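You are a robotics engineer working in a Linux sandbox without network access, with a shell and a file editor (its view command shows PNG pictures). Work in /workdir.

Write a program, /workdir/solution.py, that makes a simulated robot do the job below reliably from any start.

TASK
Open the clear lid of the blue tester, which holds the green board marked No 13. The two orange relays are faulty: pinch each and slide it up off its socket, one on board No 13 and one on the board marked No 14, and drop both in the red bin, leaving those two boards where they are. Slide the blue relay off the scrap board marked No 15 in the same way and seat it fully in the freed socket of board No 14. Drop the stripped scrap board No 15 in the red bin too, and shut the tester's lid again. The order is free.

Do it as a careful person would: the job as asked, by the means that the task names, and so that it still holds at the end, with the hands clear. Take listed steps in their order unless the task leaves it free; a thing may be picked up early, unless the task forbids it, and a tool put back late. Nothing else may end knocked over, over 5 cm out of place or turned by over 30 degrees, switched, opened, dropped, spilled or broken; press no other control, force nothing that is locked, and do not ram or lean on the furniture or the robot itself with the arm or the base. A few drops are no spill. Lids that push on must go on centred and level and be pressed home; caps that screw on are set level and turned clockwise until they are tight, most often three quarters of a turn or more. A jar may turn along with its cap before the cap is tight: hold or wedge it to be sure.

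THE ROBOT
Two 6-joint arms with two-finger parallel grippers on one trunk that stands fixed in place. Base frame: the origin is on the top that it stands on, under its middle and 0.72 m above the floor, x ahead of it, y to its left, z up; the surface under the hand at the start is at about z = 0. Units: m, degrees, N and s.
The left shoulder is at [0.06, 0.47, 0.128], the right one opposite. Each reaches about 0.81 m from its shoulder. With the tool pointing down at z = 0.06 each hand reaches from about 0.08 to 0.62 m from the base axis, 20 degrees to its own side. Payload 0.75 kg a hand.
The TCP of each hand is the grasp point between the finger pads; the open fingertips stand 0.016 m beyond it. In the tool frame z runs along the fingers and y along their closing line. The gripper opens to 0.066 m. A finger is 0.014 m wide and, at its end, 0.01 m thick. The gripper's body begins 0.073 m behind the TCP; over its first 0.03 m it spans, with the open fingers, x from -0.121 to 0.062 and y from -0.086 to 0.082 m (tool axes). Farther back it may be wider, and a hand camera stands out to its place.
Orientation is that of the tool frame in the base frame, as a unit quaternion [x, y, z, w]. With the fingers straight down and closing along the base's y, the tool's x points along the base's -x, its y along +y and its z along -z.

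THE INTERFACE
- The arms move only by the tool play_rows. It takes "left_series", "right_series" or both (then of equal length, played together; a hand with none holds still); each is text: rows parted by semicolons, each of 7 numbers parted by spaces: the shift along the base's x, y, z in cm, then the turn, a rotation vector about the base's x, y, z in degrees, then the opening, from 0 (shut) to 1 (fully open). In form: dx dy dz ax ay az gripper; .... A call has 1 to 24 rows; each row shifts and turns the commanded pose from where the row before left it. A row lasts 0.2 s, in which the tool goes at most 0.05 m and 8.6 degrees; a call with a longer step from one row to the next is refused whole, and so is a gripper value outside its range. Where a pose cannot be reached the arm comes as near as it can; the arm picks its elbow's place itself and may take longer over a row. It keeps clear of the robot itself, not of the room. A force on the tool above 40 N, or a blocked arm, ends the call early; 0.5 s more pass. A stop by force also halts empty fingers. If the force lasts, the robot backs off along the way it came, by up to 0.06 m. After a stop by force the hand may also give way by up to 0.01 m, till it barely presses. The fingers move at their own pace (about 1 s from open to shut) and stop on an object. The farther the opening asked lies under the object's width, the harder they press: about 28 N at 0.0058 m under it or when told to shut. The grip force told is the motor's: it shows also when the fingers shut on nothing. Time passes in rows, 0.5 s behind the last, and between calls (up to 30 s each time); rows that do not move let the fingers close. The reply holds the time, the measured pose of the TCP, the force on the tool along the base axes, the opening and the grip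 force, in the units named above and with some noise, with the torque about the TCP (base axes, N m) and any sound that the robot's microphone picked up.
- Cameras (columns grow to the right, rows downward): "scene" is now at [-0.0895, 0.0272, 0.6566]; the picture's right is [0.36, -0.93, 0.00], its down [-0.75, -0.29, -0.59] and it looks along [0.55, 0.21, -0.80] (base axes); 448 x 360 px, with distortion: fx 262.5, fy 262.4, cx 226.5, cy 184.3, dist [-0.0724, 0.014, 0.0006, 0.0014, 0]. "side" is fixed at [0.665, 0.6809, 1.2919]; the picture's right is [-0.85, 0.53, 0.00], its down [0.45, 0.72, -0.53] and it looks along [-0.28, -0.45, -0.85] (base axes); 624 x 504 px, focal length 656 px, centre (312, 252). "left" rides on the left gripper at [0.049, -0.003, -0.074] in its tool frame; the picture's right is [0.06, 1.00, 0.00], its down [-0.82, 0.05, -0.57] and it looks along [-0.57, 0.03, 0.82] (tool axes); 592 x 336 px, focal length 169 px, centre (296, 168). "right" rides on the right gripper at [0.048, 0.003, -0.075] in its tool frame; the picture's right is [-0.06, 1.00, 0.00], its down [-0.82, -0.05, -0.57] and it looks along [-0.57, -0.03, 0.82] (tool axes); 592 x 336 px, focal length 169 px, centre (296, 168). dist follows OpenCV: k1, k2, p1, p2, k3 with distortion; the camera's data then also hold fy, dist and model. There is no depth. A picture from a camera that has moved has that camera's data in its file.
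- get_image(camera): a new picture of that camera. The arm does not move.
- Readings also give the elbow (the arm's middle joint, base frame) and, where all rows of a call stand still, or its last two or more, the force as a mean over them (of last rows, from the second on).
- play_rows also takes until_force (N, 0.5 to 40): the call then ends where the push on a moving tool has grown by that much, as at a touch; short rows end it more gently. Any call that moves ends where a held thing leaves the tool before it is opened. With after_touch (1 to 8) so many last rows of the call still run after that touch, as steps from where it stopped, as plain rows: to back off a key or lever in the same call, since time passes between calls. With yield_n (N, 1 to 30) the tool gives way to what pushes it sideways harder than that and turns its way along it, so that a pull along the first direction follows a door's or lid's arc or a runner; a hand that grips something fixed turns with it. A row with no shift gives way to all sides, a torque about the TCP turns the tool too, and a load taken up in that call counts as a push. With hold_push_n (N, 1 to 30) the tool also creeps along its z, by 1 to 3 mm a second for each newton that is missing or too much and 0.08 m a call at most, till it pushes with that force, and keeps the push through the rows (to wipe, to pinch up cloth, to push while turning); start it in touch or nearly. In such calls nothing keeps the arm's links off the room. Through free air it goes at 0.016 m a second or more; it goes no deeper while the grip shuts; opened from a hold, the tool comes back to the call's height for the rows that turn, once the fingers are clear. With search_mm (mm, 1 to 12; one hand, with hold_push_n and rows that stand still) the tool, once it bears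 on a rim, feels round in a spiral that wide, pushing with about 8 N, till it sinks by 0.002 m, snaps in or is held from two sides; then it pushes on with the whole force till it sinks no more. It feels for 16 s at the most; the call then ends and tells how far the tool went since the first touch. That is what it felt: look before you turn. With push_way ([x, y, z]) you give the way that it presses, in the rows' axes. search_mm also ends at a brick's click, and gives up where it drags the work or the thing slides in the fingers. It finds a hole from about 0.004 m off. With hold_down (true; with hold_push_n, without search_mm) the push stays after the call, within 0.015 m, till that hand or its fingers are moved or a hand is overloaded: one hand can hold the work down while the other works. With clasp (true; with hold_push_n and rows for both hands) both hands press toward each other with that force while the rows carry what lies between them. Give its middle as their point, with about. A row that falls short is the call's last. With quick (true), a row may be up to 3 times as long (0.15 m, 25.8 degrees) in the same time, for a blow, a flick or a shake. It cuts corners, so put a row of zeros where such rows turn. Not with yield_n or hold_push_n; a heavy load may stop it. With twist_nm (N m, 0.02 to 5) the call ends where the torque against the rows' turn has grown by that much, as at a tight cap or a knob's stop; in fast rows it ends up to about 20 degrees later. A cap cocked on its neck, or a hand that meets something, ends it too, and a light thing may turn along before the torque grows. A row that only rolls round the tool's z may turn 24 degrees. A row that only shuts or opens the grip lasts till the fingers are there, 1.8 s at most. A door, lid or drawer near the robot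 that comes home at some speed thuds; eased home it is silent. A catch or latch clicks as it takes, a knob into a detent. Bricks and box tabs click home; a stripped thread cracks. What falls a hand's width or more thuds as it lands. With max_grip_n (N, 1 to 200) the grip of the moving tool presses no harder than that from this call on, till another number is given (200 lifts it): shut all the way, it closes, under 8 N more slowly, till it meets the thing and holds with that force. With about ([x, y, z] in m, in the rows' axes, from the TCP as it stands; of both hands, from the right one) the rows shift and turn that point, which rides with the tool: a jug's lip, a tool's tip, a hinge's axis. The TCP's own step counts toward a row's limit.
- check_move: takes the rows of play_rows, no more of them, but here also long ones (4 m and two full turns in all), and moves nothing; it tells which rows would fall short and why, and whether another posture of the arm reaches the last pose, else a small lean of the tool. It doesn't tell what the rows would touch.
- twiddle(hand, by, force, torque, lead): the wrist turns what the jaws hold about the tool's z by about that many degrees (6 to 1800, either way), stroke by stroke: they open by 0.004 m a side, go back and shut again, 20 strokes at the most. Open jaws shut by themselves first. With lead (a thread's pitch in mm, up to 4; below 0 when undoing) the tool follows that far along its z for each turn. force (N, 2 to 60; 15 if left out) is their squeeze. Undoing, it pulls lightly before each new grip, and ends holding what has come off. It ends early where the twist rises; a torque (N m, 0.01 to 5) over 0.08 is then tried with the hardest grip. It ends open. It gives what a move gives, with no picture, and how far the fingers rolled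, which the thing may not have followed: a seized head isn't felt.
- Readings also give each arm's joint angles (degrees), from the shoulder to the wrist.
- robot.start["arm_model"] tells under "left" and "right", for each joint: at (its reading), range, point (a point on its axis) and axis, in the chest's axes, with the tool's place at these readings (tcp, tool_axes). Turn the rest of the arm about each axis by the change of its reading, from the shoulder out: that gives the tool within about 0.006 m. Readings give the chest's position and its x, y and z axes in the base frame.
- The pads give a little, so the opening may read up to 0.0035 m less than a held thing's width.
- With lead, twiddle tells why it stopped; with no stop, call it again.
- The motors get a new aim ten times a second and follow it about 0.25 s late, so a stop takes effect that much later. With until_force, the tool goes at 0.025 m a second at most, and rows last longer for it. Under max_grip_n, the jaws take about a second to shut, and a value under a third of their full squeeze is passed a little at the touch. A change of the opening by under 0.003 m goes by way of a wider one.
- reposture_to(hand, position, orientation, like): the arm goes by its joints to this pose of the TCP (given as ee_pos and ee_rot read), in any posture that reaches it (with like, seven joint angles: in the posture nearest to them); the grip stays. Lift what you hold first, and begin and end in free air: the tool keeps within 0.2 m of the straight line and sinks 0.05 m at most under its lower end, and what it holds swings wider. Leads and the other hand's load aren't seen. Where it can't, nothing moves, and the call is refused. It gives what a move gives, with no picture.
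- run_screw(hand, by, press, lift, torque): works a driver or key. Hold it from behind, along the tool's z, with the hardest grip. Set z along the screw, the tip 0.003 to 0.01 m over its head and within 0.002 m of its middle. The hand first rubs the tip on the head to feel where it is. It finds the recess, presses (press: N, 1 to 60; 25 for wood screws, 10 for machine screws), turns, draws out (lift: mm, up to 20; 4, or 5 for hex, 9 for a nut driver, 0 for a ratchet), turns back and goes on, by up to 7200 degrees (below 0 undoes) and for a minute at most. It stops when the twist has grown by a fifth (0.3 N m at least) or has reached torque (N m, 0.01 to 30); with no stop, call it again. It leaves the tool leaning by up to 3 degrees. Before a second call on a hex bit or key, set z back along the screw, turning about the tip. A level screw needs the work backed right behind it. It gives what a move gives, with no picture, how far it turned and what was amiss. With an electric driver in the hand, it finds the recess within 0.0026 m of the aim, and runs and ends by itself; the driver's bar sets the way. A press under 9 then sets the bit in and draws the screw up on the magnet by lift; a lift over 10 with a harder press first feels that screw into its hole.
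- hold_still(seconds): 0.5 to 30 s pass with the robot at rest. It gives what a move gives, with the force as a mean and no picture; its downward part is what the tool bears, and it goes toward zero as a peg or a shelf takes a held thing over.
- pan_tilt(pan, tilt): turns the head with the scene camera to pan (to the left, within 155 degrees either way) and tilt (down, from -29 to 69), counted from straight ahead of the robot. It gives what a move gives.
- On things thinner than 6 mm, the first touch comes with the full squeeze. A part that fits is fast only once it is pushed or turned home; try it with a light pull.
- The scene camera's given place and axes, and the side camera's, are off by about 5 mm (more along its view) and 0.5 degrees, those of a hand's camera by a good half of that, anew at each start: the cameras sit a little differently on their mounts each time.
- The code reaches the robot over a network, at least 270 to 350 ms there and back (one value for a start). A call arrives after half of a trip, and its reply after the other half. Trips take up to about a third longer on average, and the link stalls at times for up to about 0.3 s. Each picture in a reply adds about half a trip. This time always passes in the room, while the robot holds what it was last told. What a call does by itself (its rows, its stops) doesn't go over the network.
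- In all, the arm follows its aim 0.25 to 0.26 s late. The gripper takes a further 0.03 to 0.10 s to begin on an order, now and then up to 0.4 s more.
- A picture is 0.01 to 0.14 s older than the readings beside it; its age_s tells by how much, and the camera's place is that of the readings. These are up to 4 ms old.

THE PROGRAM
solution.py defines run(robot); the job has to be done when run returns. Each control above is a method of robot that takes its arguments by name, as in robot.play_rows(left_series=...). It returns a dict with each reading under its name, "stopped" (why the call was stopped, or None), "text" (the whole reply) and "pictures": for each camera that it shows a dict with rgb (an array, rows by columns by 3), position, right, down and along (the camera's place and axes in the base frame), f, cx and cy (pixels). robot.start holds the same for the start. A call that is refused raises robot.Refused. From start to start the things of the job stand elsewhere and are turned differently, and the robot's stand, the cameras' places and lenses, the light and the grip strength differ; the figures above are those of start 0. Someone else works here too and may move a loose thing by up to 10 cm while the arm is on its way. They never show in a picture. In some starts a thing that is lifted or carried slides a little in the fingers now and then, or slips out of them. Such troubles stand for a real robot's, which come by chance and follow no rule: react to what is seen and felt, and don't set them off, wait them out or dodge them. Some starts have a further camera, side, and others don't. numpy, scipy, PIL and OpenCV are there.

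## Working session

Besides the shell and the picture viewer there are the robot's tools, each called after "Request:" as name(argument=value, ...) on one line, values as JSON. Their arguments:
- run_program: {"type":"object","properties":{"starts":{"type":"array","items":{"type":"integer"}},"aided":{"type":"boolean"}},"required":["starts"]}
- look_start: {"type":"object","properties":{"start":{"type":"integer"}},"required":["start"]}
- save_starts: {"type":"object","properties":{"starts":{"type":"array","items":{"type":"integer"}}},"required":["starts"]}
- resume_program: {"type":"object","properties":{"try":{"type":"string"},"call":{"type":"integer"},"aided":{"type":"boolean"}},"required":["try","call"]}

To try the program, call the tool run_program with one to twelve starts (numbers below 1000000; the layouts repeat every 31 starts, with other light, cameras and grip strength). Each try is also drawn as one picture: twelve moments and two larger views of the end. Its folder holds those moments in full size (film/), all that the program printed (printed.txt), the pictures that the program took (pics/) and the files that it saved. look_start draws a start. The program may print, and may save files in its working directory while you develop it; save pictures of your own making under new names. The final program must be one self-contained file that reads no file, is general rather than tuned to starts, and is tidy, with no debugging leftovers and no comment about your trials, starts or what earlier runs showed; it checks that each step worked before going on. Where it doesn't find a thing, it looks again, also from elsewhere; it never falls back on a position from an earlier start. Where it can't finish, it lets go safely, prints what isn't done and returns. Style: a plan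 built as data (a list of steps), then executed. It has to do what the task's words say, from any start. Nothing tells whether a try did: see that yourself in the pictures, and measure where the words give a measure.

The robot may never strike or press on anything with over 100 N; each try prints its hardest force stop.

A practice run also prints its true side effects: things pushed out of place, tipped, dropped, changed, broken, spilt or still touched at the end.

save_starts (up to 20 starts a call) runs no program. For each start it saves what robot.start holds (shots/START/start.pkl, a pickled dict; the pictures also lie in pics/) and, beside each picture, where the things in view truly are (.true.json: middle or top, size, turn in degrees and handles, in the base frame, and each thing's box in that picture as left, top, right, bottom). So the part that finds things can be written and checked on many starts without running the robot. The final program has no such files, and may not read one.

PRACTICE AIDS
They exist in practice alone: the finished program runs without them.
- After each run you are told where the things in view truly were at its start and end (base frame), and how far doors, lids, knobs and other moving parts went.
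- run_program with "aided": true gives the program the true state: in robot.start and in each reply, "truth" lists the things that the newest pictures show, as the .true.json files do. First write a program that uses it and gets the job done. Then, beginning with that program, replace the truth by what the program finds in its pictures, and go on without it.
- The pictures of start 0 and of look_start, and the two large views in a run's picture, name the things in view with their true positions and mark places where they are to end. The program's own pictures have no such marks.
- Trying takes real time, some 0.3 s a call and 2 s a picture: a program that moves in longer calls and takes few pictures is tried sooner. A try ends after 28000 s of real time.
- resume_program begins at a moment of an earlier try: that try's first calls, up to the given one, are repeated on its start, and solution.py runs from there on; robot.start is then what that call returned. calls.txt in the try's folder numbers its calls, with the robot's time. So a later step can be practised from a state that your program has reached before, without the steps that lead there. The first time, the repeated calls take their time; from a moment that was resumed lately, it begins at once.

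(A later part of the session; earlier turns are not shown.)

```bash
cd /workdir; cat src/c_arm.py
```

```text
# ---------------------------------------------------------------- the arm

class Setback(Exception):
    """A step did not go as planned; it may be tried again."""


class Impasse(Setback):
    """A step cannot be done, and trying again will not help."""


class Arm:
    """The left arm, steered in true poses despite its soft joints and its offset readings."""

    def __init__(self, robot):
        self.robot = robot
        model, chest = robot.start["arm_model"]["left"], np.array(robot.start["chest position"])
        self.real = norm(model["axis"], axis=1) > 0.5
        self.axes = np.array(model["axis"])[self.real]
        self.axes /= norm(self.axes, axis=1, keepdims=True)
        self.points = np.array(model["point"])[self.real] + chest
        self.low, self.high = np.array(model["range"])[self.real].T
        self.home_joints = np.array(model["at"])[self.real]
        self.home = frame(model["tcp"] + chest,
                          Rotation.from_matrix(np.transpose(model["tool_axes"])).as_rotvec(degrees=True))
        # By how much each joint's command must lead it when it turns forward (row 0) or back (row 1).
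        self.lead = np.array([[0.15, 0.0, 0.05, 0.15, 0.2, 0.2], [-0.15, -1.7, -0.75, -0.15, -0.2, -0.3]])
        # What the readings lack of the true pose, as last seen.
        self.tilt, self.rise = np.eye(3), 0.0
        self.jaws, self.command = 1.0, None
        self.note(robot.start)

    def note(self, reply):
        self.read = frame(reply["left_ee_pos"], Rotation.from_quat(reply["left_ee_rot"]).as_rotvec(degrees=True))
        self.angles, self.opening = list(reply["left_joint angles"]), reply["left_opening"]
        return reply

    @property
    def tool(self):
        pose = moved(self.read, (0, 0, self.rise))
        pose[:3, :3] = self.tilt @ pose[:3, :3]
        return pose

    def as_read(self, tool):
        pose = moved(tool, (0, 0, -self.rise))
        pose[:3, :3] = self.tilt.T @ pose[:3, :3]
        return pose

    def forward(self, joints):
        """The tool's pose at these joint angles, and how it changes with each (per radian)."""
        pose, axes, points = np.eye(4), [], []
        for axis, point, change in zip(self.axes, self.points, joints - self.home_joints):
            axes.append(pose[:3, :3] @ axis)
            points.append(placed(pose, point))
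            pose = pose @ frame(point, axis * change) @ frame(-point)
        pose = pose @ self.home
        return pose, np.hstack([np.cross(axes, pose[:3, 3] - np.array(points)), axes]).T

    def solve(self, goal, joints):
        """The joint angles near these that give a pose."""
        for _ in range(30):
            pose, slope = self.forward(joints)
            error = np.r_[goal[:3, 3] - pose[:3, 3], np.radians(turn_of(goal @ inv(pose)))]
            if norm(error) < 1e-5:
                return joints
            change = np.degrees(np.linalg.solve(slope.T @ slope + 1e-6 * np.eye(6), slope.T @ error))
            joints = joints + change * min(1, 15 / np.abs(change).max())
        raise Setback("a pose is out of reach")

    def route(self, tools, step):
        """The joint angles on the straight way from here through these poses."""
        path = [self.solve(self.read, np.array(self.angles)[self.real])]
        for pose in between([self.read, *map(self.as_read, tools)], step):
            path.append(self.solve(pose, path[-1]))

    def strain(self, *tools):
        """By how many degrees the way through these poses comes too near a joint's end or flips the wrist."""
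        try:
            path = self.route(tools, 0.03)
        except Setback:
            return np.inf
        excess = (np.maximum(self.low - path, path - self.high) + JOINT_ROOM).max(1).clip(0)
        return max(excess.max() - excess[0], excess[-1], np.abs(np.diff(path, axis=0)).max() - 25)

    def eased(self, tool):
        """The pose, with the wrist tipped toward the shoulder as far as it takes to reach it."""
        shoulder, elbow, wrist = self.points[[1, 2, 4]]
        reach = norm(elbow - shoulder) + norm(wrist - elbow) - 0.02
        axis = np.cross((0, 0, 1), shoulder - tool[:3, 3])
        for lean in range(0, 50, 2):
            tipped = frame(tool[:3, 3], lean * axis / norm(axis)) @ moved(tool, -tool[:3, 3])
            if norm(placed(self.as_read(tipped) @ inv(self.home), wrist) - shoulder) < reach:
                break
        return tipped

    def raised(self, tool, height=TRAVEL_HEIGHT):
        return self.eased(moved(tool, (0, 0, max(0, height - tool[2, 3]))))

    def body(self, jaws):
        """Points of the gripper, in the tool's frame."""
        finger = lattice(*FINGER_BOXES) + (0, jaws * JAW_SPAN / 2, 0)
        return np.vstack([finger, finger * (1, -1, 1), lattice(*PALM_BOXES)])

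    def play(self, commands, **options):
        """Sends commanded poses as rows."""
        commands = list(between([self.command, *commands], 0.045))
        for start in range(0, len(commands), 24):
            rows, last, self.command = [], self.command, None
            for command in commands[start:start + 24]:
                row = [*(100 * (command - last)[:3, 3]), *turn_of(command @ inv(last)), self.jaws]
                rows.append(" ".join(f"{value:.4f}" for value in row))
                last = command
            reply = self.note(self.robot.play_rows(left_series="; ".join(rows), **options))
            if reply["stopped"]:
                raise Setback(reply["stopped"])
            if "out of reach" in reply["text"] or apart(self.read, last)[0] > 0.05:
                raise Setback("the arm fell short of its aim")
            self.command = last
            if self.jaws == 0 and self.empty:
                raise Setback("the fingers are empty")

    @property
    def empty(self):
        return self.opening < 0.004

    def anchor(self, anew=False):
        """Rows are relative, so the commanded pose must be known exactly: sets it if it isn't, or anew."""
        if anew or self.command is None:
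            here, self.command = self.read if self.command is None else self.command, None
            self.note(self.robot.reposture_to(hand="left", position=here[:3, 3].tolist(), like=self.angles,
                                              orientation=Rotation.from_matrix(here[:3, :3]).as_quat().tolist()))
            self.command = here

    def glide(self, *tools, step=0.03, free=True):
        """Moves straight through these poses. Free of contact, it learns the leads from where it ends."""
        self.anchor()
        path = self.route(tools, step)
        if (np.maximum(self.low - path, path - self.high)[1:] > 0).any():
            raise Setback("a joint would pass its end")
        ways = np.clip(np.diff(path, axis=0) / 0.03, -1, 1)
        middle, half = self.lead.mean(0), (self.lead[0] - self.lead[1]) / 2
        aims = [path[0] + ways[0] * half, *(path[1:] + ways * half), *[path[-1] + ways[-1] * half] * 2, path[-1]]
        self.play([self.forward(aim + middle)[0] for aim in aims])
        if free:
            short = np.clip(path[-1] - self.solve(self.read, path[-1]), -1, 1)
            self.lead += 0.6 * short * [ways[-1] == 1, ways[-1] == -1]
            self.lead = np.array([self.lead.max(0).clip(-0.8, 0.8), self.lead.min(0).clip(-3.5, 0.3)])

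    def settle(self, tool, within=0.0015, step=0.01):
        """Goes to a pose and corrects until the readings agree with it."""
        for _ in range(4):
            self.glide(tool, step=step)
            distance, angle = apart(self.tool, tool)
            if distance < within and angle < 1:
                return

    def way_to(self, tool, height=TRAVEL_HEIGHT):
        """Poses that lead up, across and down to this one, unwinding the wrist on the way if need be."""
        start, end = self.raised(self.tool, height), self.raised(tool, height)
        unwound = self.eased(pointing((start + end)[:3, 3] / 2, spin=-45))
        return min([start, end, self.eased(tool)], [start, unwound, end, self.eased(tool)],
                   key=lambda way: self.strain(*way))

    def travel(self, tool, height=TRAVEL_HEIGHT):
        self.glide(*self.way_to(tool, height))

    def grip(self, jaws, force=200):
        self.anchor()
        self.jaws = jaws
        self.play([self.command] * 2, max_grip_n=force)
```

```bash
cd /workdir; sed -n 1,330p src/d_job.py
```

```text
# ---------------------------------------------------------------- what is known of the bench

HALF_TURN = frame(turn=(0, 0, 180))


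def tipped_grips(thing, grips, spin, best_lean=0):
    """Grips in a thing's frame, each also leaned and turned half round; those near this spin and lean first."""
    wanted = pointing((0, 0, 0), spin=spin)[:3, 0]
    found = []
    for (rank, grip), lean, twin in itertools.product(enumerate(grips), (0, -15, 15, -27, 27, -38), (0, 180)):
        leaned = frame((-0.01 * np.sin(np.radians(lean)), 0, 0), (0, lean, 0))
        grip = grip @ frame(turn=(0, 0, twin)) @ leaned @ frame((-PAD_MIDDLE, 0, 0))
        found.append((20 * rank + abs(lean - best_lean) - 40 * ((thing @ grip)[:3, 0] @ wanted), grip))
    return [grip for _, grip in sorted(found, key=lambda item: item[0])]


def relay_grips(relay, axes=(1, 2, 0), best_lean=0):
    """Grips from above on a relay that close along those of these axes that lie nearly level."""
    grips = []
    for closing in relay[:3, list(axes)].T:
        if abs(closing[2]) < 0.5:
            across = np.cross(closing, (0, 0, -1)) / np.hypot(*closing[:2])
            grip = relay.copy()
            grip[:3, :3] = np.column_stack([across, closing, np.cross(across, closing)])
            grips.append(backed(inv(relay) @ grip, np.abs(grip[:3, 2] @ relay[:3, :3]) @ RELAY_HALF - 0.002))
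    return tipped_grips(relay, grips, 0, best_lean)


def bar_grip(tester, angle):
    place = placed(inv(tester) @ lid_pose(tester, angle), (0, 0, 0))
    return backed(tester @ pointing(place, lean=-15 + 22 * angle / LID_OPEN, spin=90), 0.004)


class Bench:
    """Where things are, and the ways of finding that out."""

    def __init__(self, robot):
        self.robot, self.arm = robot, Arm(robot)
        self.told_mount = inv(self.arm.read) @ View(robot.start["pictures"]["left"]).camera
        self.mount = self.told_mount
        self.boards, self.lid = {}, 0.0
        self.sockets = {13: "orange", 14: "orange", 15: "blue"}
        self.bin, self.bin_from_head = None, None
        self.label = None

    def seat(self, number):
        return self.boards[number] @ frame(RELAY_SEAT)

    def blocks(self):
        """All that the hand must keep clear of."""
        blocks = [(np.eye(4), BENCH_BOX), (self.bin, BIN_BOX)]
        blocks += itertools.product(self.boards.values(), [BOARD_BOX, *CAPACITOR_BOXES])
        blocks += [(self.seat(number), RELAY_BOX) for number in self.sockets]
        blocks += [(self.boards[13], box) for box in TESTER_BOXES]
        return blocks + [(lid_pose(self.boards[13], self.lid), box) for box in LID_BOXES]

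    def in_bin(self, pose):
        place = placed(inv(self.bin), pose[:3, 3])
        return (np.abs(place) < (*BIN_HALF, 0.09)).all()

    def hand_view(self):
        view = View(self.robot.get_image(camera="left")["pictures"]["left"])
        self.arm.read = view.camera @ inv(self.told_mount)
        view.camera = self.arm.tool @ self.mount
        return view

    def head_view(self):
        return View(self.robot.get_image(camera="scene")["pictures"]["scene"])

    def look_around(self, likely):
        """Views of the hand camera: from above the places that likely(head's view) gives, then all over."""
        self.arm.glide(self.arm.raised(self.arm.tool))
        for x, y in [*likely(self.head_view()), *LOOKOUTS]:
            self.arm.travel(pointing((np.clip(x + 0.01, 0.18, 0.36), y, 0.21)))
            yield self.hand_view()

    def note_board(self, number, view, pose):
        """Notes a board's pose. Those that stay put lie level, so they also correct the arm's readings."""
        if number != 15:
            tcp = self.arm.tool[:3, 3]
            fix = frame(tcp, np.degrees(np.cross(pose[:3, 2], (0, 0, 1)))) @ frame(-tcp)
            rise = (CRADLE_HEIGHT if number == 13 else 0) - (fix @ pose)[2, 3]
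            self.arm.tilt, self.arm.rise = fix[:3, :3] @ self.arm.tilt, self.arm.rise + rise
            view.camera, pose = (moved(fix, (0, 0, rise)) @ seen for seen in (view.camera, pose))
        self.boards[number] = pose

    def socket_holds(self, view, board):
        """The colour of the relay in a board's socket, or None."""
        top = view.project(placed(board @ frame(RELAY_SEAT), RELAY_LABEL))
        for colour in ("orange", "blue"):
            if (sample(coloured(view, colour), top) > 0.5).mean() > 0.4:
                return colour
        return None

    def identify(self, view, pose, sought):
        """A board's number, by the tester that holds it, else by its relay, else by its place."""
        if abs(pose[2, 3] - CRADLE_HEIGHT) < 0.025 and apart(pose, self.boards.get(13, pose))[0] < 0.12:
            return 13
        holds = self.socket_holds(view, pose)
        by_relay = [number for number in (14, 15) if holds and self.sockets.get(number) == holds]
        by_place = [number for number, known in self.boards.items() if np.less(apart(pose, known), (0.03, 12)).all()]
        return (by_relay + by_place + [sought if sought in self.boards and sought != 13 else None])[0]

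    def search(self, number):
        """Looks for a board anew."""
        def likely(view):
            others = [pose[:2, 3] for other, pose in self.boards.items() if other != number]
            return [place for place in green_places(view, 0.02) if all(norm(place - other) > 0.06 for other in others)]

        for view in self.look_around(likely):
            for z in (0, CRADLE_HEIGHT):
                for place in green_places(view, z):
                    if norm(place - self.arm.tool[:2, 3]) < 0.12:
                        pose = fit_board(view, frame((*place, z)), reach=0.045, turn=180)
                        found = None if pose is None else self.identify(view, pose, number)
                        if found:
                            self.note_board(found, view, pose)
                        if found == number:
                            return
        raise Setback(f"board No {number} was not found")

    def sight(self, number):
        """Measures a board from where the hand is; gives the view."""
        view = self.hand_view()
        pose = fit_board(view, self.boards[number])
        if pose is None:
            self.search(number)
            raise Setback(f"board No {number} did not show where it was last seen")
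        self.note_board(number, view, pose)
        return view

    def see_lid(self):
        """Measures the lid's angle, and leaves the hand before its handle."""
        for _ in range(3):
            self.arm.travel(backed(bar_grip(self.boards[13], self.lid), 0.06))
            angle, expected = fit_lid(self.sight(13), self.boards[13], self.lid), self.lid
            if angle is not None:
                self.lid = angle
                if abs(angle - expected) < 10:
                    return
            self.arm.glide(self.above_lid())
            angle = fit_lid(self.sight(13), self.boards[13], self.lid)
            self.lid = self.lid if angle is None else angle
        raise Setback("the lid's handle was not found")

    def above_lid(self):
        return pointing(placed(self.boards[13], (-0.03, 0, 0.235)), spin=90)

    def watch_bin(self):
        """Follows the bin with the head camera; tells whether it has moved."""
        view = self.head_view()
        if self.bin is not None:
            pose, share = fit_outline(view, coloured(view, "red", behind_arm=True), BIN, self.bin_from_head,
                                      FLAT, (3, 2))
            if share > 0.4 and apart(pose, self.bin_from_head)[0] < 0.008:
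                return False
        pose = find_bin(view)
        for pan in (0, -25, 20):
            if pose is None:
                self.arm.travel(pointing((0.22, 0.3, 0.3)))
                self.robot.pan_tilt(pan=pan, tilt=55)
                pose = find_bin(self.head_view())
        if pose is None:
            raise Setback("the red bin was not found")
        self.bin = pose if self.bin is None else self.bin @ inv(self.bin_from_head) @ pose
        self.bin_from_head = pose
        return True

    def along_bin(self, place):
        """A pose in the bin's frame, turned so that its x points away from the robot."""
        return self.bin @ (np.eye(4) if self.bin[0, 0] > 0 else HALF_TURN) @ frame(place)

    def see_bin(self):
        """Measures the bin with the hand camera above it; gives the view."""
        view = self.hand_view()
        pose, share = fit_outline(view, coloured(view, "red", behind_arm=True), BIN, self.bin,
                                  (0.02, 0.02, 0.003, 0.7, 0.7, 4), (24, 14, 8, 4, 2))
        if share > 0.5:
            self.bin = frame((*pose[:2, 3], 0), (0, 0, heading(pose)))
        return view

    def area_in_bin(self, colour):
        """How much of the bin's floor shows this colour, in square metres."""
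        step, covered = 0.002, False
        for x in (-0.03, -0.1):
            self.arm.travel(self.along_bin((x, 0.03, 0)) @ pointing((0, 0, 0.2), spin=-90))
            image, _ = self.see_bin().flat(self.bin @ frame((0, 0, 0.02)), BIN_HALF, step)
            covered |= tint(image, colour) > 0
        return covered.sum() * step ** 2

    def astray(self, view, colour):
        """A score that is 1 where this colour shows, but not in the bin nor in a socket known to hold it."""
        score = cv2.morphologyEx(coloured(view, colour), cv2.MORPH_CLOSE, np.ones((5, 5)))
        score[silhouette(view, BIN_MOUTH, self.bin) > 0] = 0
        for number in self.sockets:
            if self.sockets[number] == colour:
                score[silhouette(view, [1.3 * RELAY[0]], self.seat(number)) > 0] = 0
        return score

    def find_stray(self, colour):
        """The pose of a relay that lies loose on the bench, or None."""
        def likely(view):
            here = self.arm.tool[:2, 3]
            places = [view.on_level(middle, 0.04)[:2] for _, middle in patches(self.astray(view, colour), 25)]
            places = sorted((place for place in places if (np.abs(place - WORK_MIDDLE) < WORK_HALF).all()),
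                            key=lambda place: norm(place - here))
            return [here, *places[:3]]

        for view in self.look_around(likely):
            for relay in find_relays(view, self.astray(view, colour)):
                self.arm.travel(pointing(relay[:3, 3] + (-0.01, 0, 0.11)))
                near = self.hand_view()
                for pose in find_relays(near, self.astray(near, colour)):
                    if not self.in_bin(pose):
                        return pose
        return None

    def blue_relay(self, view, guess):
        """The blue relay's exact pose if it shows its label about there, either way round, or None."""
        outlined, _ = fit_outline(view, coloured(view, "blue"), RELAY, guess,
                                  (0.008, 0.003, 0.008, 2, 5, 2), (16, 10, 5, 2.5))
        for start, twin in itertools.product((guess, outlined), (np.eye(4), HALF_TURN)):
            pose = fit_label(view, self.label, start @ twin)
            if pose is not None:
                return pose
        return None


# ---------------------------------------------------------------- the steps

class Job(Bench):
    """Each step goes on from whatever state it finds, so it can be run again after a setback."""

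    def __init__(self, robot):
        super().__init__(robot)
        # The carried thing's pose in the tool's frame, and its box.
        self.hold, self.load = None, None
        self.binned, self.upset = 0.0, False

    # ---- handling

    def pick(self, pose, grips, half, locate, box):
        """Lifts a thing by a part of this half size, with the clearest of these grips.

        locate(last pose) measures the thing on the way, and box is the room that it takes up.
        """
        arm, blocks = self.arm, self.blocks()

        def width(grip):
            return 2 * np.abs(grip[:3, 1]) @ half

        def jaws(grip):
            return min(1.0, (width(grip) + 0.024) / JAW_SPAN)

        def cramped(grip):
            sweep = np.vstack([arm.body(jaws(grip)) - (0, 0, back) for back in (0, 0.03, 0.06)])
            return round(crowding(placed(pose @ grip, sweep), blocks) / 0.005)

        grip = next((grip for grip in sorted(grips, key=cramped)[:16]
                     if not arm.strain(*arm.way_to(backed(pose @ grip, 0.06)), pose @ grip)), None)
        if grip is None:
            raise Setback("no grip is within reach")
        arm.travel(backed(pose @ grip, 0.06))
        arm.grip(jaws(grip))
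        for distance in (0.025, 0):
            pose, last = locate(pose), pose
            if not np.less(apart(pose, last), (0.025, 25)).all():
                raise Setback("the thing lies elsewhere than it did")
            arm.settle(backed(pose @ grip, distance), within=0.003 if distance else 0.0015)
        for distance in (0.003, 0.006, 0.02):
            arm.grip(0.0)
            if arm.opening < width(grip) + 0.003:
                break
            arm.grip(jaws(grip))
            arm.settle(backed(pose @ grip, distance))
        else:
            raise Setback("the fingers close on more than they should")
        self.hold, self.load = inv(arm.tool) @ pose, box
        start = arm.tool
        for height in (0.004, 0.009, 0.018):
            arm.glide(moved(start, (0, 0, height)), step=0.003)

    def laden_body(self):
        """Points of the gripper and of what it carries, in the tool's frame."""
        return np.vstack([self.arm.body(self.arm.opening / JAW_SPAN), placed(self.hold, lattice(self.load))])

    def carry(self, goal):
        """Takes the carried thing to a pose of the tool, no higher than it takes to pass all clear."""
        arm, blocks, body = self.arm, self.blocks(), self.laden_body()
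        for height in np.arange(arm.tool[2, 3], TRAVEL_HEIGHT + 0.05, 0.01):
            way = arm.way_to(goal, height)
            if not any(crowding(placed(tool, body), blocks) for tool in between(way[:-1], 0.02)):
                return arm.glide(*way)
        return arm.travel(goal)

    def set_down(self, tool):
        """Puts the carried thing on the nearest free spot of the bench, with the tool turned like this one."""
        arm, blocks = self.arm, self.blocks()[1:]
        tool = moved(tool, -tool[:3, 3])
        tool[2, 3] = -placed(tool @ self.hold, lattice(self.load))[:, 2].min()
        room = np.vstack([placed(tool, self.laden_body()), placed(tool, arm.body(1.0)), lattice(ELBOW_ROOM)])
        spot = min(SPOTS, key=lambda spot: 50 * crowding(room + spot, blocks) + norm(spot - arm.tool[:3, 3]))
        self.carry(moved(tool, spot + (0, 0, 0.02)))
        arm.glide(moved(tool, spot), step=0.004, free=False)
        self.let_go()
        arm.glide(backed(arm.tool, 0.05), step=0.015)

    def carry_over_bin(self, aim):
        self.watch_bin()
        for _ in range(3):
            self.carry(aim())
            if not self.watch_bin():
                return
        raise Setback("the red bin does not stay put")

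    def let_go(self, room=0.016):
        self.hold = None
        self.arm.grip(min(1.0, (self.arm.opening + room) / JAW_SPAN))

    def regroup(self):
        """Gets clear after a setback, keeping hold of what is still carried."""
        if self.hold is None or self.arm.empty:
            self.let_go(0.024)
        self.arm.glide(self.arm.eased(backed(self.arm.tool, 0.06 if self.hold is None else 0.02)),
                       step=0.015, free=False)

    # ---- relays
```

```bash
cd /workdir; sed -n 331,800p src/d_job.py; cat src/z_dev.py src/z_drop.py tools/bd.sh tools/build.sh tools/tr.sh
```

```text
    def pull_relay(self, number):
        """Pinches a board's relay and slides it up off its socket."""
        colour = self.sockets[number]

        def locate(_):
            view = self.sight(number)
            if self.socket_holds(view, self.boards[number]) != colour:
                del self.sockets[number]
                raise Setback(f"no {colour} relay shows on board No {number}")
            if colour == "blue":
                self.label = label_of(view, self.seat(number))
            return self.seat(number)

        try:
            self.pick(self.seat(number), relay_grips(self.seat(number), axes=[1]), RELAY_HALF, locate, RELAY_BOX)
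        finally:
            if self.arm.jaws == 0:
                del self.sockets[number]
        board = fit_board(self.hand_view(), self.boards[number])
        if board is None or apart(board, self.boards[number])[0] > 0.008:
            self.arm.glide(moved(self.arm.tool, (0, 0, -0.018)), step=0.003, free=False)
            self.let_go()
            raise Setback(f"board No {number} does not show in its place under the lifted relay")

    def pick_stray(self, relay, grips, colour):
        """Picks up a relay that lies loose at about this pose."""
        def locate(last):
            view = self.hand_view()
            return fit_outline(view, self.astray(view, colour), RELAY, last, (0.01, 0.01, 0.01, 4, 4, 4),
                               (16, 10, 5, 2.5, 2))[0]

        self.pick(relay, grips, RELAY_HALF, locate, RELAY_BOX)

    def fetch_blue_relay(self, target):
        """Picks up the fallen blue relay, rolling it over on the bench until its label is on top."""
        arm = self.arm
        for _ in range(7):
            relay = self.find_stray("blue")
            if relay is None:
                raise Impasse("the blue relay was not found")
            relay = max((relay @ frame(turn=(roll, 0, 0)) for roll in range(0, 360, 90)), key=lambda pose: pose[2, 2])
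            arm.travel(pointing(relay[:3, 3] + (0, 0, 0.065)), height=0)
            upright = self.blue_relay(self.hand_view(), relay)
            if upright is None:
                self.pick_stray(relay, relay_grips(relay, axes=[0] if tilt_of(relay) < 35 else [1, 2], best_lean=15),
                                "blue")
                self.set_down(pointing((0, 0, 0), lean=-48))
                continue
            self.pick_stray(upright, relay_grips(upright, axes=[1]), "blue")
            above = self.seat(target) @ frame((0, 0, 0.012)) @ inv(self.hold)
            if not arm.strain(*arm.way_to(above)) and not crowding(placed(above, arm.body(0.5)), self.blocks()):
                return
            self.set_down(inv(self.hold))
        raise Impasse("the blue relay could not be set upright")

    # ---- steps

    def survey(self):
        self.arm.grip(1.0)
        for number in (14, 15, 13):
            if number not in self.boards:
                self.search(number)
        view = self.hand_view()
        brightness = np.maximum(view.rgb, self.robot.start["pictures"]["left"]["rgb"]).max(-1)
        mount = fit_mount(view, self.arm.tool, brightness)
        if mount is None:
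            raise Setback("the fingers were not made out")
        self.mount = mount
        self.watch_bin()

    def swing_lid(self, goal):
        arm = self.arm
        arm.travel(self.above_lid())
        arm.grip(0.36)
        self.see_lid()
        tester = self.boards[13]
        arm.settle(bar_grip(tester, self.lid), within=0.002)
        arm.grip(0.0, force=15)
        end = goal if goal else -1.5
        arm.glide(*(bar_grip(tester, angle) for angle in np.linspace(self.lid, end + np.sign(self.lid - end) * 6, 24)))
        arm.glide(bar_grip(tester, end), step=0.002, free=False)
        arm.grip(0.36)
        self.lid = goal
        arm.glide(arm.eased(backed(bar_grip(tester, goal), 0.06)), step=0.015)
        self.see_lid()
        arm.glide(self.above_lid())
        if abs(self.lid - goal) > (5 if goal else 1.5):
            raise Setback(f"the lid stands at {self.lid:.0f} degrees")

    def scrap_relay(self, number):
        arm, spot = self.arm, 0.015 if self.binned else -0.045

        def over(z):
            return self.along_bin((spot, 0, 0)) @ pointing((0, 0, z))

        if number in self.sockets:
            if number == 13 and self.lid < LID_OPEN - 10:
                raise Impasse("the lid is not open")
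            self.pull_relay(number)
        elif self.hold is None:
            stray = self.find_stray("orange")
            if stray is None and not self.gained_relay():
                raise Impasse("the relay shows neither in the bin nor on the bench")
            if stray is None:
                return
            self.pick_stray(stray, relay_grips(stray), "orange")
        self.carry_over_bin(lambda: over(TRAVEL_HEIGHT))
        self.see_bin()
        arm.glide(arm.eased(over(0.11)), step=0.02)
        self.let_go(0.012)
        if not self.gained_relay():
            raise Setback("the relay does not show in the bin")

    def gained_relay(self):
        """Whether the bin holds more orange than when this was last so."""
        area = self.area_in_bin("orange")
        gained = area > self.binned + 0.0005
        if gained:
            self.binned = area
        return gained

    def is_seated(self, number):
        """Whether the blue relay sits fully in a board's socket."""
        above = self.seat(number) @ pointing((0, 0, 0.06))
        self.sockets.pop(number, None)
        self.arm.travel(above, height=0.08 if apart(above, self.arm.tool)[0] < 0.04 else TRAVEL_HEIGHT)
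        relay = self.blue_relay(self.sight(number), self.seat(number))
        if relay is not None and np.abs(self.foot(number, relay)).max() < 0.0025:
            self.sockets[number] = "blue"
        return number in self.sockets

    def foot(self, number, relay):
        """By how much each corner of a relay's foot is off its place in a board's socket."""
        return placed(inv(self.seat(number)) @ relay, RELAY_FOOT) - RELAY_FOOT

    def move_relay(self, source, target):
        arm = self.arm
        if self.sockets.get(target) == "orange":
            raise Impasse(f"the socket of board No {target} is not free")
        if source in self.sockets:
            self.pull_relay(source)
        elif self.hold is None:
            if self.is_seated(target):
                return
            self.fetch_blue_relay(target)

        def over(gap, against=0):
            return self.seat(target) @ frame(np.subtract((0, 0, gap), against)) @ inv(self.hold)

        self.carry(over(0.018))
        lined_up, drift = False, np.zeros(3)
        for _ in range(40):
            relay = self.blue_relay(self.sight(target), arm.tool @ self.hold)
            if relay is None:
                raise Setback("the blue relay's label does not show")
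            self.hold = inv(arm.tool) @ relay
            foot = self.foot(target, relay)
            off, high = np.abs(foot[:, :2]).max(), foot[:, 2].max()
            if off < 0.0025 and high < SOCKET_DEPTH - 0.0012:
                break
            if lined_up:
                drift[:2] = np.clip(drift[:2] + 0.4 * foot[:, :2].mean(0), -0.0015, 0.0015)
            lined_up = off < 0.0008 and high < SOCKET_DEPTH + 0.004
            if lined_up:
                arm.glide(over(0.003, drift), step=0.003, free=False)
            else:
                arm.glide(over(0.0083), step=0.003)
        else:
            raise Setback("the blue relay does not go into the socket")
        arm.glide(over(-0.003), step=0.002, free=False)
        arm.glide(arm.tool, free=False)
        self.let_go(0.02)
        arm.glide(backed(arm.tool, 0.03), step=0.008)
        if not self.is_seated(target):
            raise Setback("the blue relay is not seated")

    def scrap_board(self, number):
        arm = self.arm
        if number in self.sockets:
            raise Impasse(f"board No {number} is not stripped")

        def locate(_):
            self.sight(number)
            return self.boards[number]

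        def over(z):
            return self.along_bin((-0.01, 0, z)) @ frame(turn=(0, 0, turn)) @ inv(self.hold)

        if self.hold is None:
            self.search(number)
            board = self.boards[number]
            if self.in_bin(board):
                return
            grips = tipped_grips(board, [pointing(place, spin=90) for place in CAPACITORS], 90)
            self.pick(board, grips, CAPACITOR_HALF, locate, BOARD_BOX)
        turn = -90 if (inv(self.hold)[:3, 0] @ (0, 1, 0)) < 0 else 90
        self.carry_over_bin(lambda: over(0.17))
        board = fit_board(self.hand_view(), arm.tool @ self.hold)
        if board is not None:
            self.hold = inv(arm.tool) @ board
        arm.settle(arm.eased(over(0.15)), within=0.003, step=0.02)
        arm.glide(arm.eased(over(0.09)), step=0.01)
        self.let_go(0.008)
        if self.area_in_bin("green") < 0.005:
            raise Setback(f"board No {number} does not show in the bin")

    def withdraw(self):
        self.arm.travel(pointing((0.22, 0.3, 0.3)))

    def empty_hand(self):
        if self.hold is not None:
            self.set_down(frame(turn=(0, 0, heading(self.arm.tool @ self.hold))) @ inv(self.hold))

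    def perform(self, step, *arguments):
        """Runs a step, and again after a setback; tells whether it was done."""
        for _ in range(TRIES):
            try:
                if self.upset:
                    self.regroup()
                self.upset = False
                self.arm.anchor(anew=True)
                step(self, *arguments)
                return True
            except (Setback, self.robot.Refused, np.linalg.LinAlgError) as setback:
                print(f"  setback: {setback}")
                self.upset = True
                if isinstance(setback, Impasse):
                    break
        return False


# What is to be done, the step that does it, and whether all later steps depend on it.
PLAN = [
    ("find the boards and the bin", (Job.survey,), True),
    ("open the tester's lid", (Job.swing_lid, LID_OPEN), False),
    ("drop the relay of board No 13 in the bin", (Job.scrap_relay, 13), False),
    ("shut the tester's lid", (Job.swing_lid, 0), False),
    ("drop the relay of board No 14 in the bin", (Job.scrap_relay, 14), False),
    ("seat the blue relay on board No 14", (Job.move_relay, 15, 14), False),
    ("drop board No 15 in the bin", (Job.scrap_board, 15), False),
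    ("see that the blue relay is still seated", (Job.move_relay, 15, 14), False),
    ("take the hand clear", (Job.withdraw,), False),
]


def run(robot):
    job, undone = Job(robot), []
    for index, (name, step, vital) in enumerate(PLAN):
        print(name)
        if not job.perform(*step):
            job.perform(Job.empty_hand)
            undone += [later for later, _, _ in PLAN[index:]] if vital else [name]
            if vital:
                break
    print("Not done: " + "; ".join(undone) if undone else "All done.")


import builtins
np.set_printoptions(precision=1, suppress=True, linewidth=200)
_F=open('trace.txt','w')
class LOG: time=0; n=0; count=0; share=0
def T(*a): builtins.print(f"#{LOG.n} t{LOG.time:.0f}",*a,file=_F,flush=True)
def print(*a):
    T('==',*a)
    if ('setback' in a[0] and 'test' != a[0][-4:]) or 'done' in a[0]: builtins.print(f"#{LOG.n}",a[0][:110])
def P(p): return 'None' if p is None else f"{p[:3,3]*1000}{turn_of(p)}"
def D(p,q): return 'None' if p is None else f"{(p-q)[:3,3]*1000}{turn_of(p@inv(q))}"
def wrap(owner,name,after):
    f=owner[name] if isinstance(owner,dict) else getattr(owner,name)
    def g(*a,**k):
        r=f(*a,**k); after(r,*a,**k); return r
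    owner.__setitem__(name,g) if isinstance(owner,dict) else setattr(owner,name,g)
G=globals()
wrap(Arm,'glide',lambda r,s,*t,**k:T(' to',t[-1][:3,3]*1000,'lean %.0f'%(180-tilt_of(t[-1])),'err',D(s.tool,t[-1]),'op %.1f'%(s.opening*1000)))
wrap(G,'match_marks',lambda r,*a:setattr(LOG,'count',r[1]))
wrap(G,'fit_outline',lambda r,*a:setattr(LOG,'share',r[1]))
wrap(G,'fit_board',lambda r,v,g,**k:T('    board',LOG.count,D(r,g) if not k else P(r)))
wrap(G,'fit_lid',lambda r,*a:T('    lid',r))
wrap(G,'fit_mount',lambda r,*a:T('    mount',P(r),LOG.share))
wrap(G,'fit_label',lambda r,v,l,g:T('    label',D(r,g)))
wrap(Bench,'watch_bin',lambda r,s:T('    watch_bin',r,'%.2f'%LOG.share,P(s.bin)))
wrap(Bench,'see_bin',lambda r,s:T('    see_bin','%.2f'%(LOG.share),P(s.bin)))
wrap(Bench,'area_in_bin',lambda r,s,c:T('    area %.4f'%r))
wrap(Bench,'find_stray',lambda r,s,c:T('    stray',P(r)))
wrap(Job,'foot',lambda r,*a:T('    foot',r.mean(0)*1000,'off %.1f high %.1f'%(np.abs(r[:,:2]).max()*1000,r[:,2].max()*1000)))
class Proxy:
    def __init__(s, robot): s.r=robot; s.start=robot.start; s.Refused=robot.Refused
    def __getattr__(s, name):
        def call(**kw):
            r=getattr(s.r,name)(**kw); LOG.n+=1; LOG.time=r.get('time',LOG.time)
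            extra=[l for l in r['text'].split('\n') if not l.startswith(('stops so','left_','right_','chest','head','time','left joints'))]
            if name!='get_image' and extra: T("TEXT",extra)
            if name=='get_image' and r.get('truth'): T('      truth',' '.join(f"{t['name'][:5]}{t['centre']}{t.get('yaw',t.get('now'))}/{t.get('tilt','')}" for t in r['truth'] if t['name'] in('relay','circuit board') and t['centre'][1]>-0.18))
            return r
        return call
_run=run
def run(robot): _run(Proxy(robot))

# deliberate releases, for testing the recovery
MODE='@MODE@'
TRIES=14
PLAN=[p for p in PLAN if 'lid' not in p[0] and 'No 13' not in p[0]]
if MODE=='blue': PLAN=[p for p in PLAN if 'board No 15' not in p[0]]
_carry=Job.carry
class DR: left=0; rng=None
def truth(job,name):
    t=job.robot.get_image(camera='scene').get('truth') or []
    return ' '.join(f"{x['centre']}{x.get('yaw')}/{x.get('tilt','')}" for x in t if x['name']==name and -0.2<x['centre'][1]<0.36)
def carry(job,goal):
    import sys
    caller=sys._getframe(1).f_code.co_name; arm=job.arm
    if DR.rng is None: DR.rng=np.random.default_rng(int(abs(job.bin[0,3])*1e7)); DR.left=3
    r=DR.rng
    if DR.left and MODE=='board' and job.load is BOARD_BOX and caller=='carry_over_bin':
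        way=arm.way_to(goal,0.175); poses=list(between(way[:2],0.005)); f=r.uniform(0.0,0.55)
        arm.glide(way[0],poses[int(f*len(poses))])
    elif DR.left and MODE=='blue' and caller=='move_relay':
        f=r.uniform(0,1); p=job.seat(14)[:3,3]+(0.16*f,r.uniform(-0.01,0.02),r.uniform(0.035,0.07))
        arm.travel(pointing(p,lean=r.uniform(-40,25),spin=r.uniform(-60,60)),0.12)
    else: return _carry(job,goal)
    DR.left-=1; job.let_go(0.012); job.robot.hold_still(seconds=1)
    builtins.print(f"#{LOG.n} RELEASE {f:.2f}",truth(job,'circuit board' if MODE=='board' else 'relay'))
    raise Setback('test')
Job.carry=carry
#!/bin/bash
cd /workdir; tools/build.sh src/z_dev.py; sed "s/@MODE@/$1/" src/z_drop.py >> solution.py
#!/bin/bash
cd /workdir; cat src/[a-y]_*.py > solution.py; cp solution.py tools/sol.py
if [ -n "$1" ]; then cat "$1" >> solution.py; fi
#!/bin/bash
# tr.sh run from to [all]
f=/workdir/runs/$1/trace.txt
pat="TEXT\|truth\| to \["; [ "$4" = m ] && pat="truth"; [ "$4" = t ] && pat="TEXT\| to \["; [ "$4" = a ] && pat="zzzz"
awk -v a=${2:-0} -v b=${3:-9999} '{n=substr($1,2)+0; if(n>=a&&n<=b)print}' $f | grep -v "$pat" | cut -c1-${W:-170}
```

```bash
cd /workdir; tools/build.sh src/z_dev.py; cp -r src src_v3; python -c "import ast;ast.parse(open('solution.py').read())"; W=200 tools/tr.sh 014_start1 78 140 t | head -80
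```

```text
#83 t192       truth relay[0.392, 0.422, 0.069]-90.0/0 relay[0.282, -0.066, 0.019]-178.0/180 relay[0.307, 0.199, 0.016]134.0/90 circu[0.38, 0.1, 0.01]-90.0/0 circu[0.219, 0.1, 0.01]-89.0/0 circu[0.39,
#83 t192 ==   setback: test
#88 t203       truth relay[0.392, 0.422, 0.069]-90.0/0 relay[0.282, -0.066, 0.019]-178.0/180 relay[0.307, 0.199, 0.016]134.0/90 circu[0.38, 0.1, 0.01]-90.0/0 circu[0.219, 0.1, 0.01]-89.0/0 circu[0.39,
#88 t203     board 74 [-0.7 -0.3  0.1][-0.1 -0.   0.5]
#88 t203     label None
#88 t203     label None
#88 t203     label None
#88 t203     label None
#90 t209       truth relay[0.392, 0.422, 0.069]-90.0/0 relay[0.282, -0.066, 0.019]-178.0/180 relay[0.307, 0.199, 0.016]134.0/90 circu[0.38, 0.1, 0.01]-90.0/0 circu[0.219, 0.1, 0.01]-89.0/0 circu[0.39,
#92 t212       truth relay[0.392, 0.422, 0.069]-90.0/0 relay[0.282, -0.066, 0.019]-178.0/180 relay[0.307, 0.199, 0.016]134.0/90 circu[0.38, 0.1, 0.01]-90.0/0 circu[0.219, 0.1, 0.01]-89.0/0 circu[0.39,
#94 t216       truth relay[0.392, 0.422, 0.069]-90.0/0 relay[0.282, -0.066, 0.019]-178.0/180 relay[0.307, 0.199, 0.016]134.0/90 circu[0.38, 0.1, 0.01]-90.0/0 circu[0.219, 0.1, 0.01]-89.0/0 circu[0.39,
#94 t216     stray [310.2 201.   11.7][-5.9  1.  62.6]
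#96 t220       truth relay[0.392, 0.422, 0.069]-90.0/0 relay[0.282, -0.066, 0.019]-178.0/180 relay[0.307, 0.199, 0.016]134.0/90 circu[0.38, 0.1, 0.01]-90.0/0 circu[0.219, 0.1, 0.01]-89.0/0 circu[0.39,
#96 t220     label None
#96 t220     label None
#96 t220     label None
#96 t220     label None
#99 t229       truth relay[0.392, 0.422, 0.069]-90.0/0 relay[0.282, -0.066, 0.019]-178.0/180 relay[0.307, 0.199, 0.016]134.0/90 circu[0.38, 0.1, 0.01]-90.0/0 circu[0.219, 0.1, 0.01]-89.0/0 circu[0.39,
#101 t232       truth relay[0.392, 0.422, 0.069]-90.0/0 relay[0.282, -0.066, 0.019]-178.0/180 relay[0.307, 0.199, 0.016]134.0/90 circu[0.38, 0.1, 0.01]-90.0/0 circu[0.219, 0.1, 0.01]-89.0/0 circu[0.39
#114 t265       truth relay[0.392, 0.422, 0.069]-90.0/0 relay[0.282, -0.066, 0.019]-178.0/180 relay[0.187, 0.252, 0.015]-177.0/180 circu[0.38, 0.1, 0.01]-90.0/0 circu[0.219, 0.1, 0.01]-89.0/0 circu[0.
#116 t269       truth relay[0.392, 0.422, 0.069]-90.0/0 relay[0.282, -0.066, 0.019]-178.0/180 relay[0.187, 0.252, 0.015]-177.0/180 circu[0.38, 0.1, 0.01]-90.0/0 circu[0.219, 0.1, 0.01]-89.0/0 circu[0.
#118 t273       truth relay[0.392, 0.422, 0.069]-90.0/0 relay[0.282, -0.066, 0.019]-178.0/180 relay[0.187, 0.252, 0.015]-177.0/180 circu[0.38, 0.1, 0.01]-90.0/0 circu[0.219, 0.1, 0.01]-89.0/0 circu[0.
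#120 t277       truth relay[0.392, 0.422, 0.069]-90.0/0 relay[0.282, -0.066, 0.019]-178.0/180 relay[0.187, 0.252, 0.015]-177.0/180 circu[0.38, 0.1, 0.01]-90.0/0 circu[0.219, 0.1, 0.01]-89.0/0 circu[0.
#122 t280       truth relay[0.392, 0.422, 0.069]-90.0/0 relay[0.282, -0.066, 0.019]-178.0/180 relay[0.187, 0.252, 0.015]-177.0/180 circu[0.38, 0.1, 0.01]-90.0/0 circu[0.219, 0.1, 0.01]-89.0/0 circu[0.
#124 t285       truth relay[0.392, 0.422, 0.069]-90.0/0 relay[0.282, -0.066, 0.019]-178.0/180 relay[0.187, 0.252, 0.015]-177.0/180 circu[0.38, 0.1, 0.01]-90.0/0 circu[0.219, 0.1, 0.01]-89.0/0 circu[0.
#126 t289       truth relay[0.392, 0.422, 0.069]-90.0/0 relay[0.282, -0.066, 0.019]-178.0/180 relay[0.187, 0.252, 0.015]-177.0/180 circu[0.38, 0.1, 0.01]-90.0/0 circu[0.219, 0.1, 0.01]-89.0/0 circu[0.
#128 t294       truth relay[0.392, 0.422, 0.069]-90.0/0 relay[0.282, -0.066, 0.019]-178.0/180 relay[0.187, 0.252, 0.015]-177.0/180 circu[0.38, 0.1, 0.01]-90.0/0 circu[0.219, 0.1, 0.01]-89.0/0 circu[0.
#130 t299       truth relay[0.392, 0.422, 0.069]-90.0/0 relay[0.282, -0.066, 0.019]-178.0/180 relay[0.187, 0.252, 0.015]-177.0/180 circu[0.38, 0.1, 0.01]-90.0/0 circu[0.39, 0.37, 0.062]-90.0/0 circu[0
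#132 t303       truth relay[0.392, 0.422, 0.069]-90.0/0 relay[0.282, -0.066, 0.019]-178.0/180 relay[0.187, 0.252, 0.015]-177.0/180 circu[0.38, 0.1, 0.01]-90.0/0 circu[0.219, 0.1, 0.01]-89.0/0 circu[0.
#132 t303     stray [191.1 254.9  15.1][ 0.4 -4.2 92. ]
#134 t306       truth relay[0.392, 0.422, 0.069]-90.0/0 relay[0.282, -0.066, 0.019]-178.0/180 relay[0.187, 0.252, 0.015]-177.0/180 circu[0.38, 0.1, 0.01]-90.0/0 circu[0.219, 0.1, 0.01]-89.0/0 circu[0.
#134 t306     label None
#134 t306     label None
#134 t306     label None
#134 t306     label None
#137 t315       truth relay[0.392, 0.422, 0.069]-90.0/0 relay[0.282, -0.066, 0.019]-178.0/180 relay[0.187, 0.252, 0.015]-177.0/180 circu[0.38, 0.1, 0.01]-90.0/0 circu[0.219, 0.1, 0.01]-89.0/0 circu[0.
#139 t318       truth relay[0.392, 0.422, 0.069]-90.0/0 relay[0.282, -0.066, 0.019]-178.0/180 relay[0.187, 0.252, 0.015]-177.0/180 circu[0.38, 0.1, 0.01]-90.0/0 circu[0.219, 0.1, 0.01]-89.0/0 circu[0.
```

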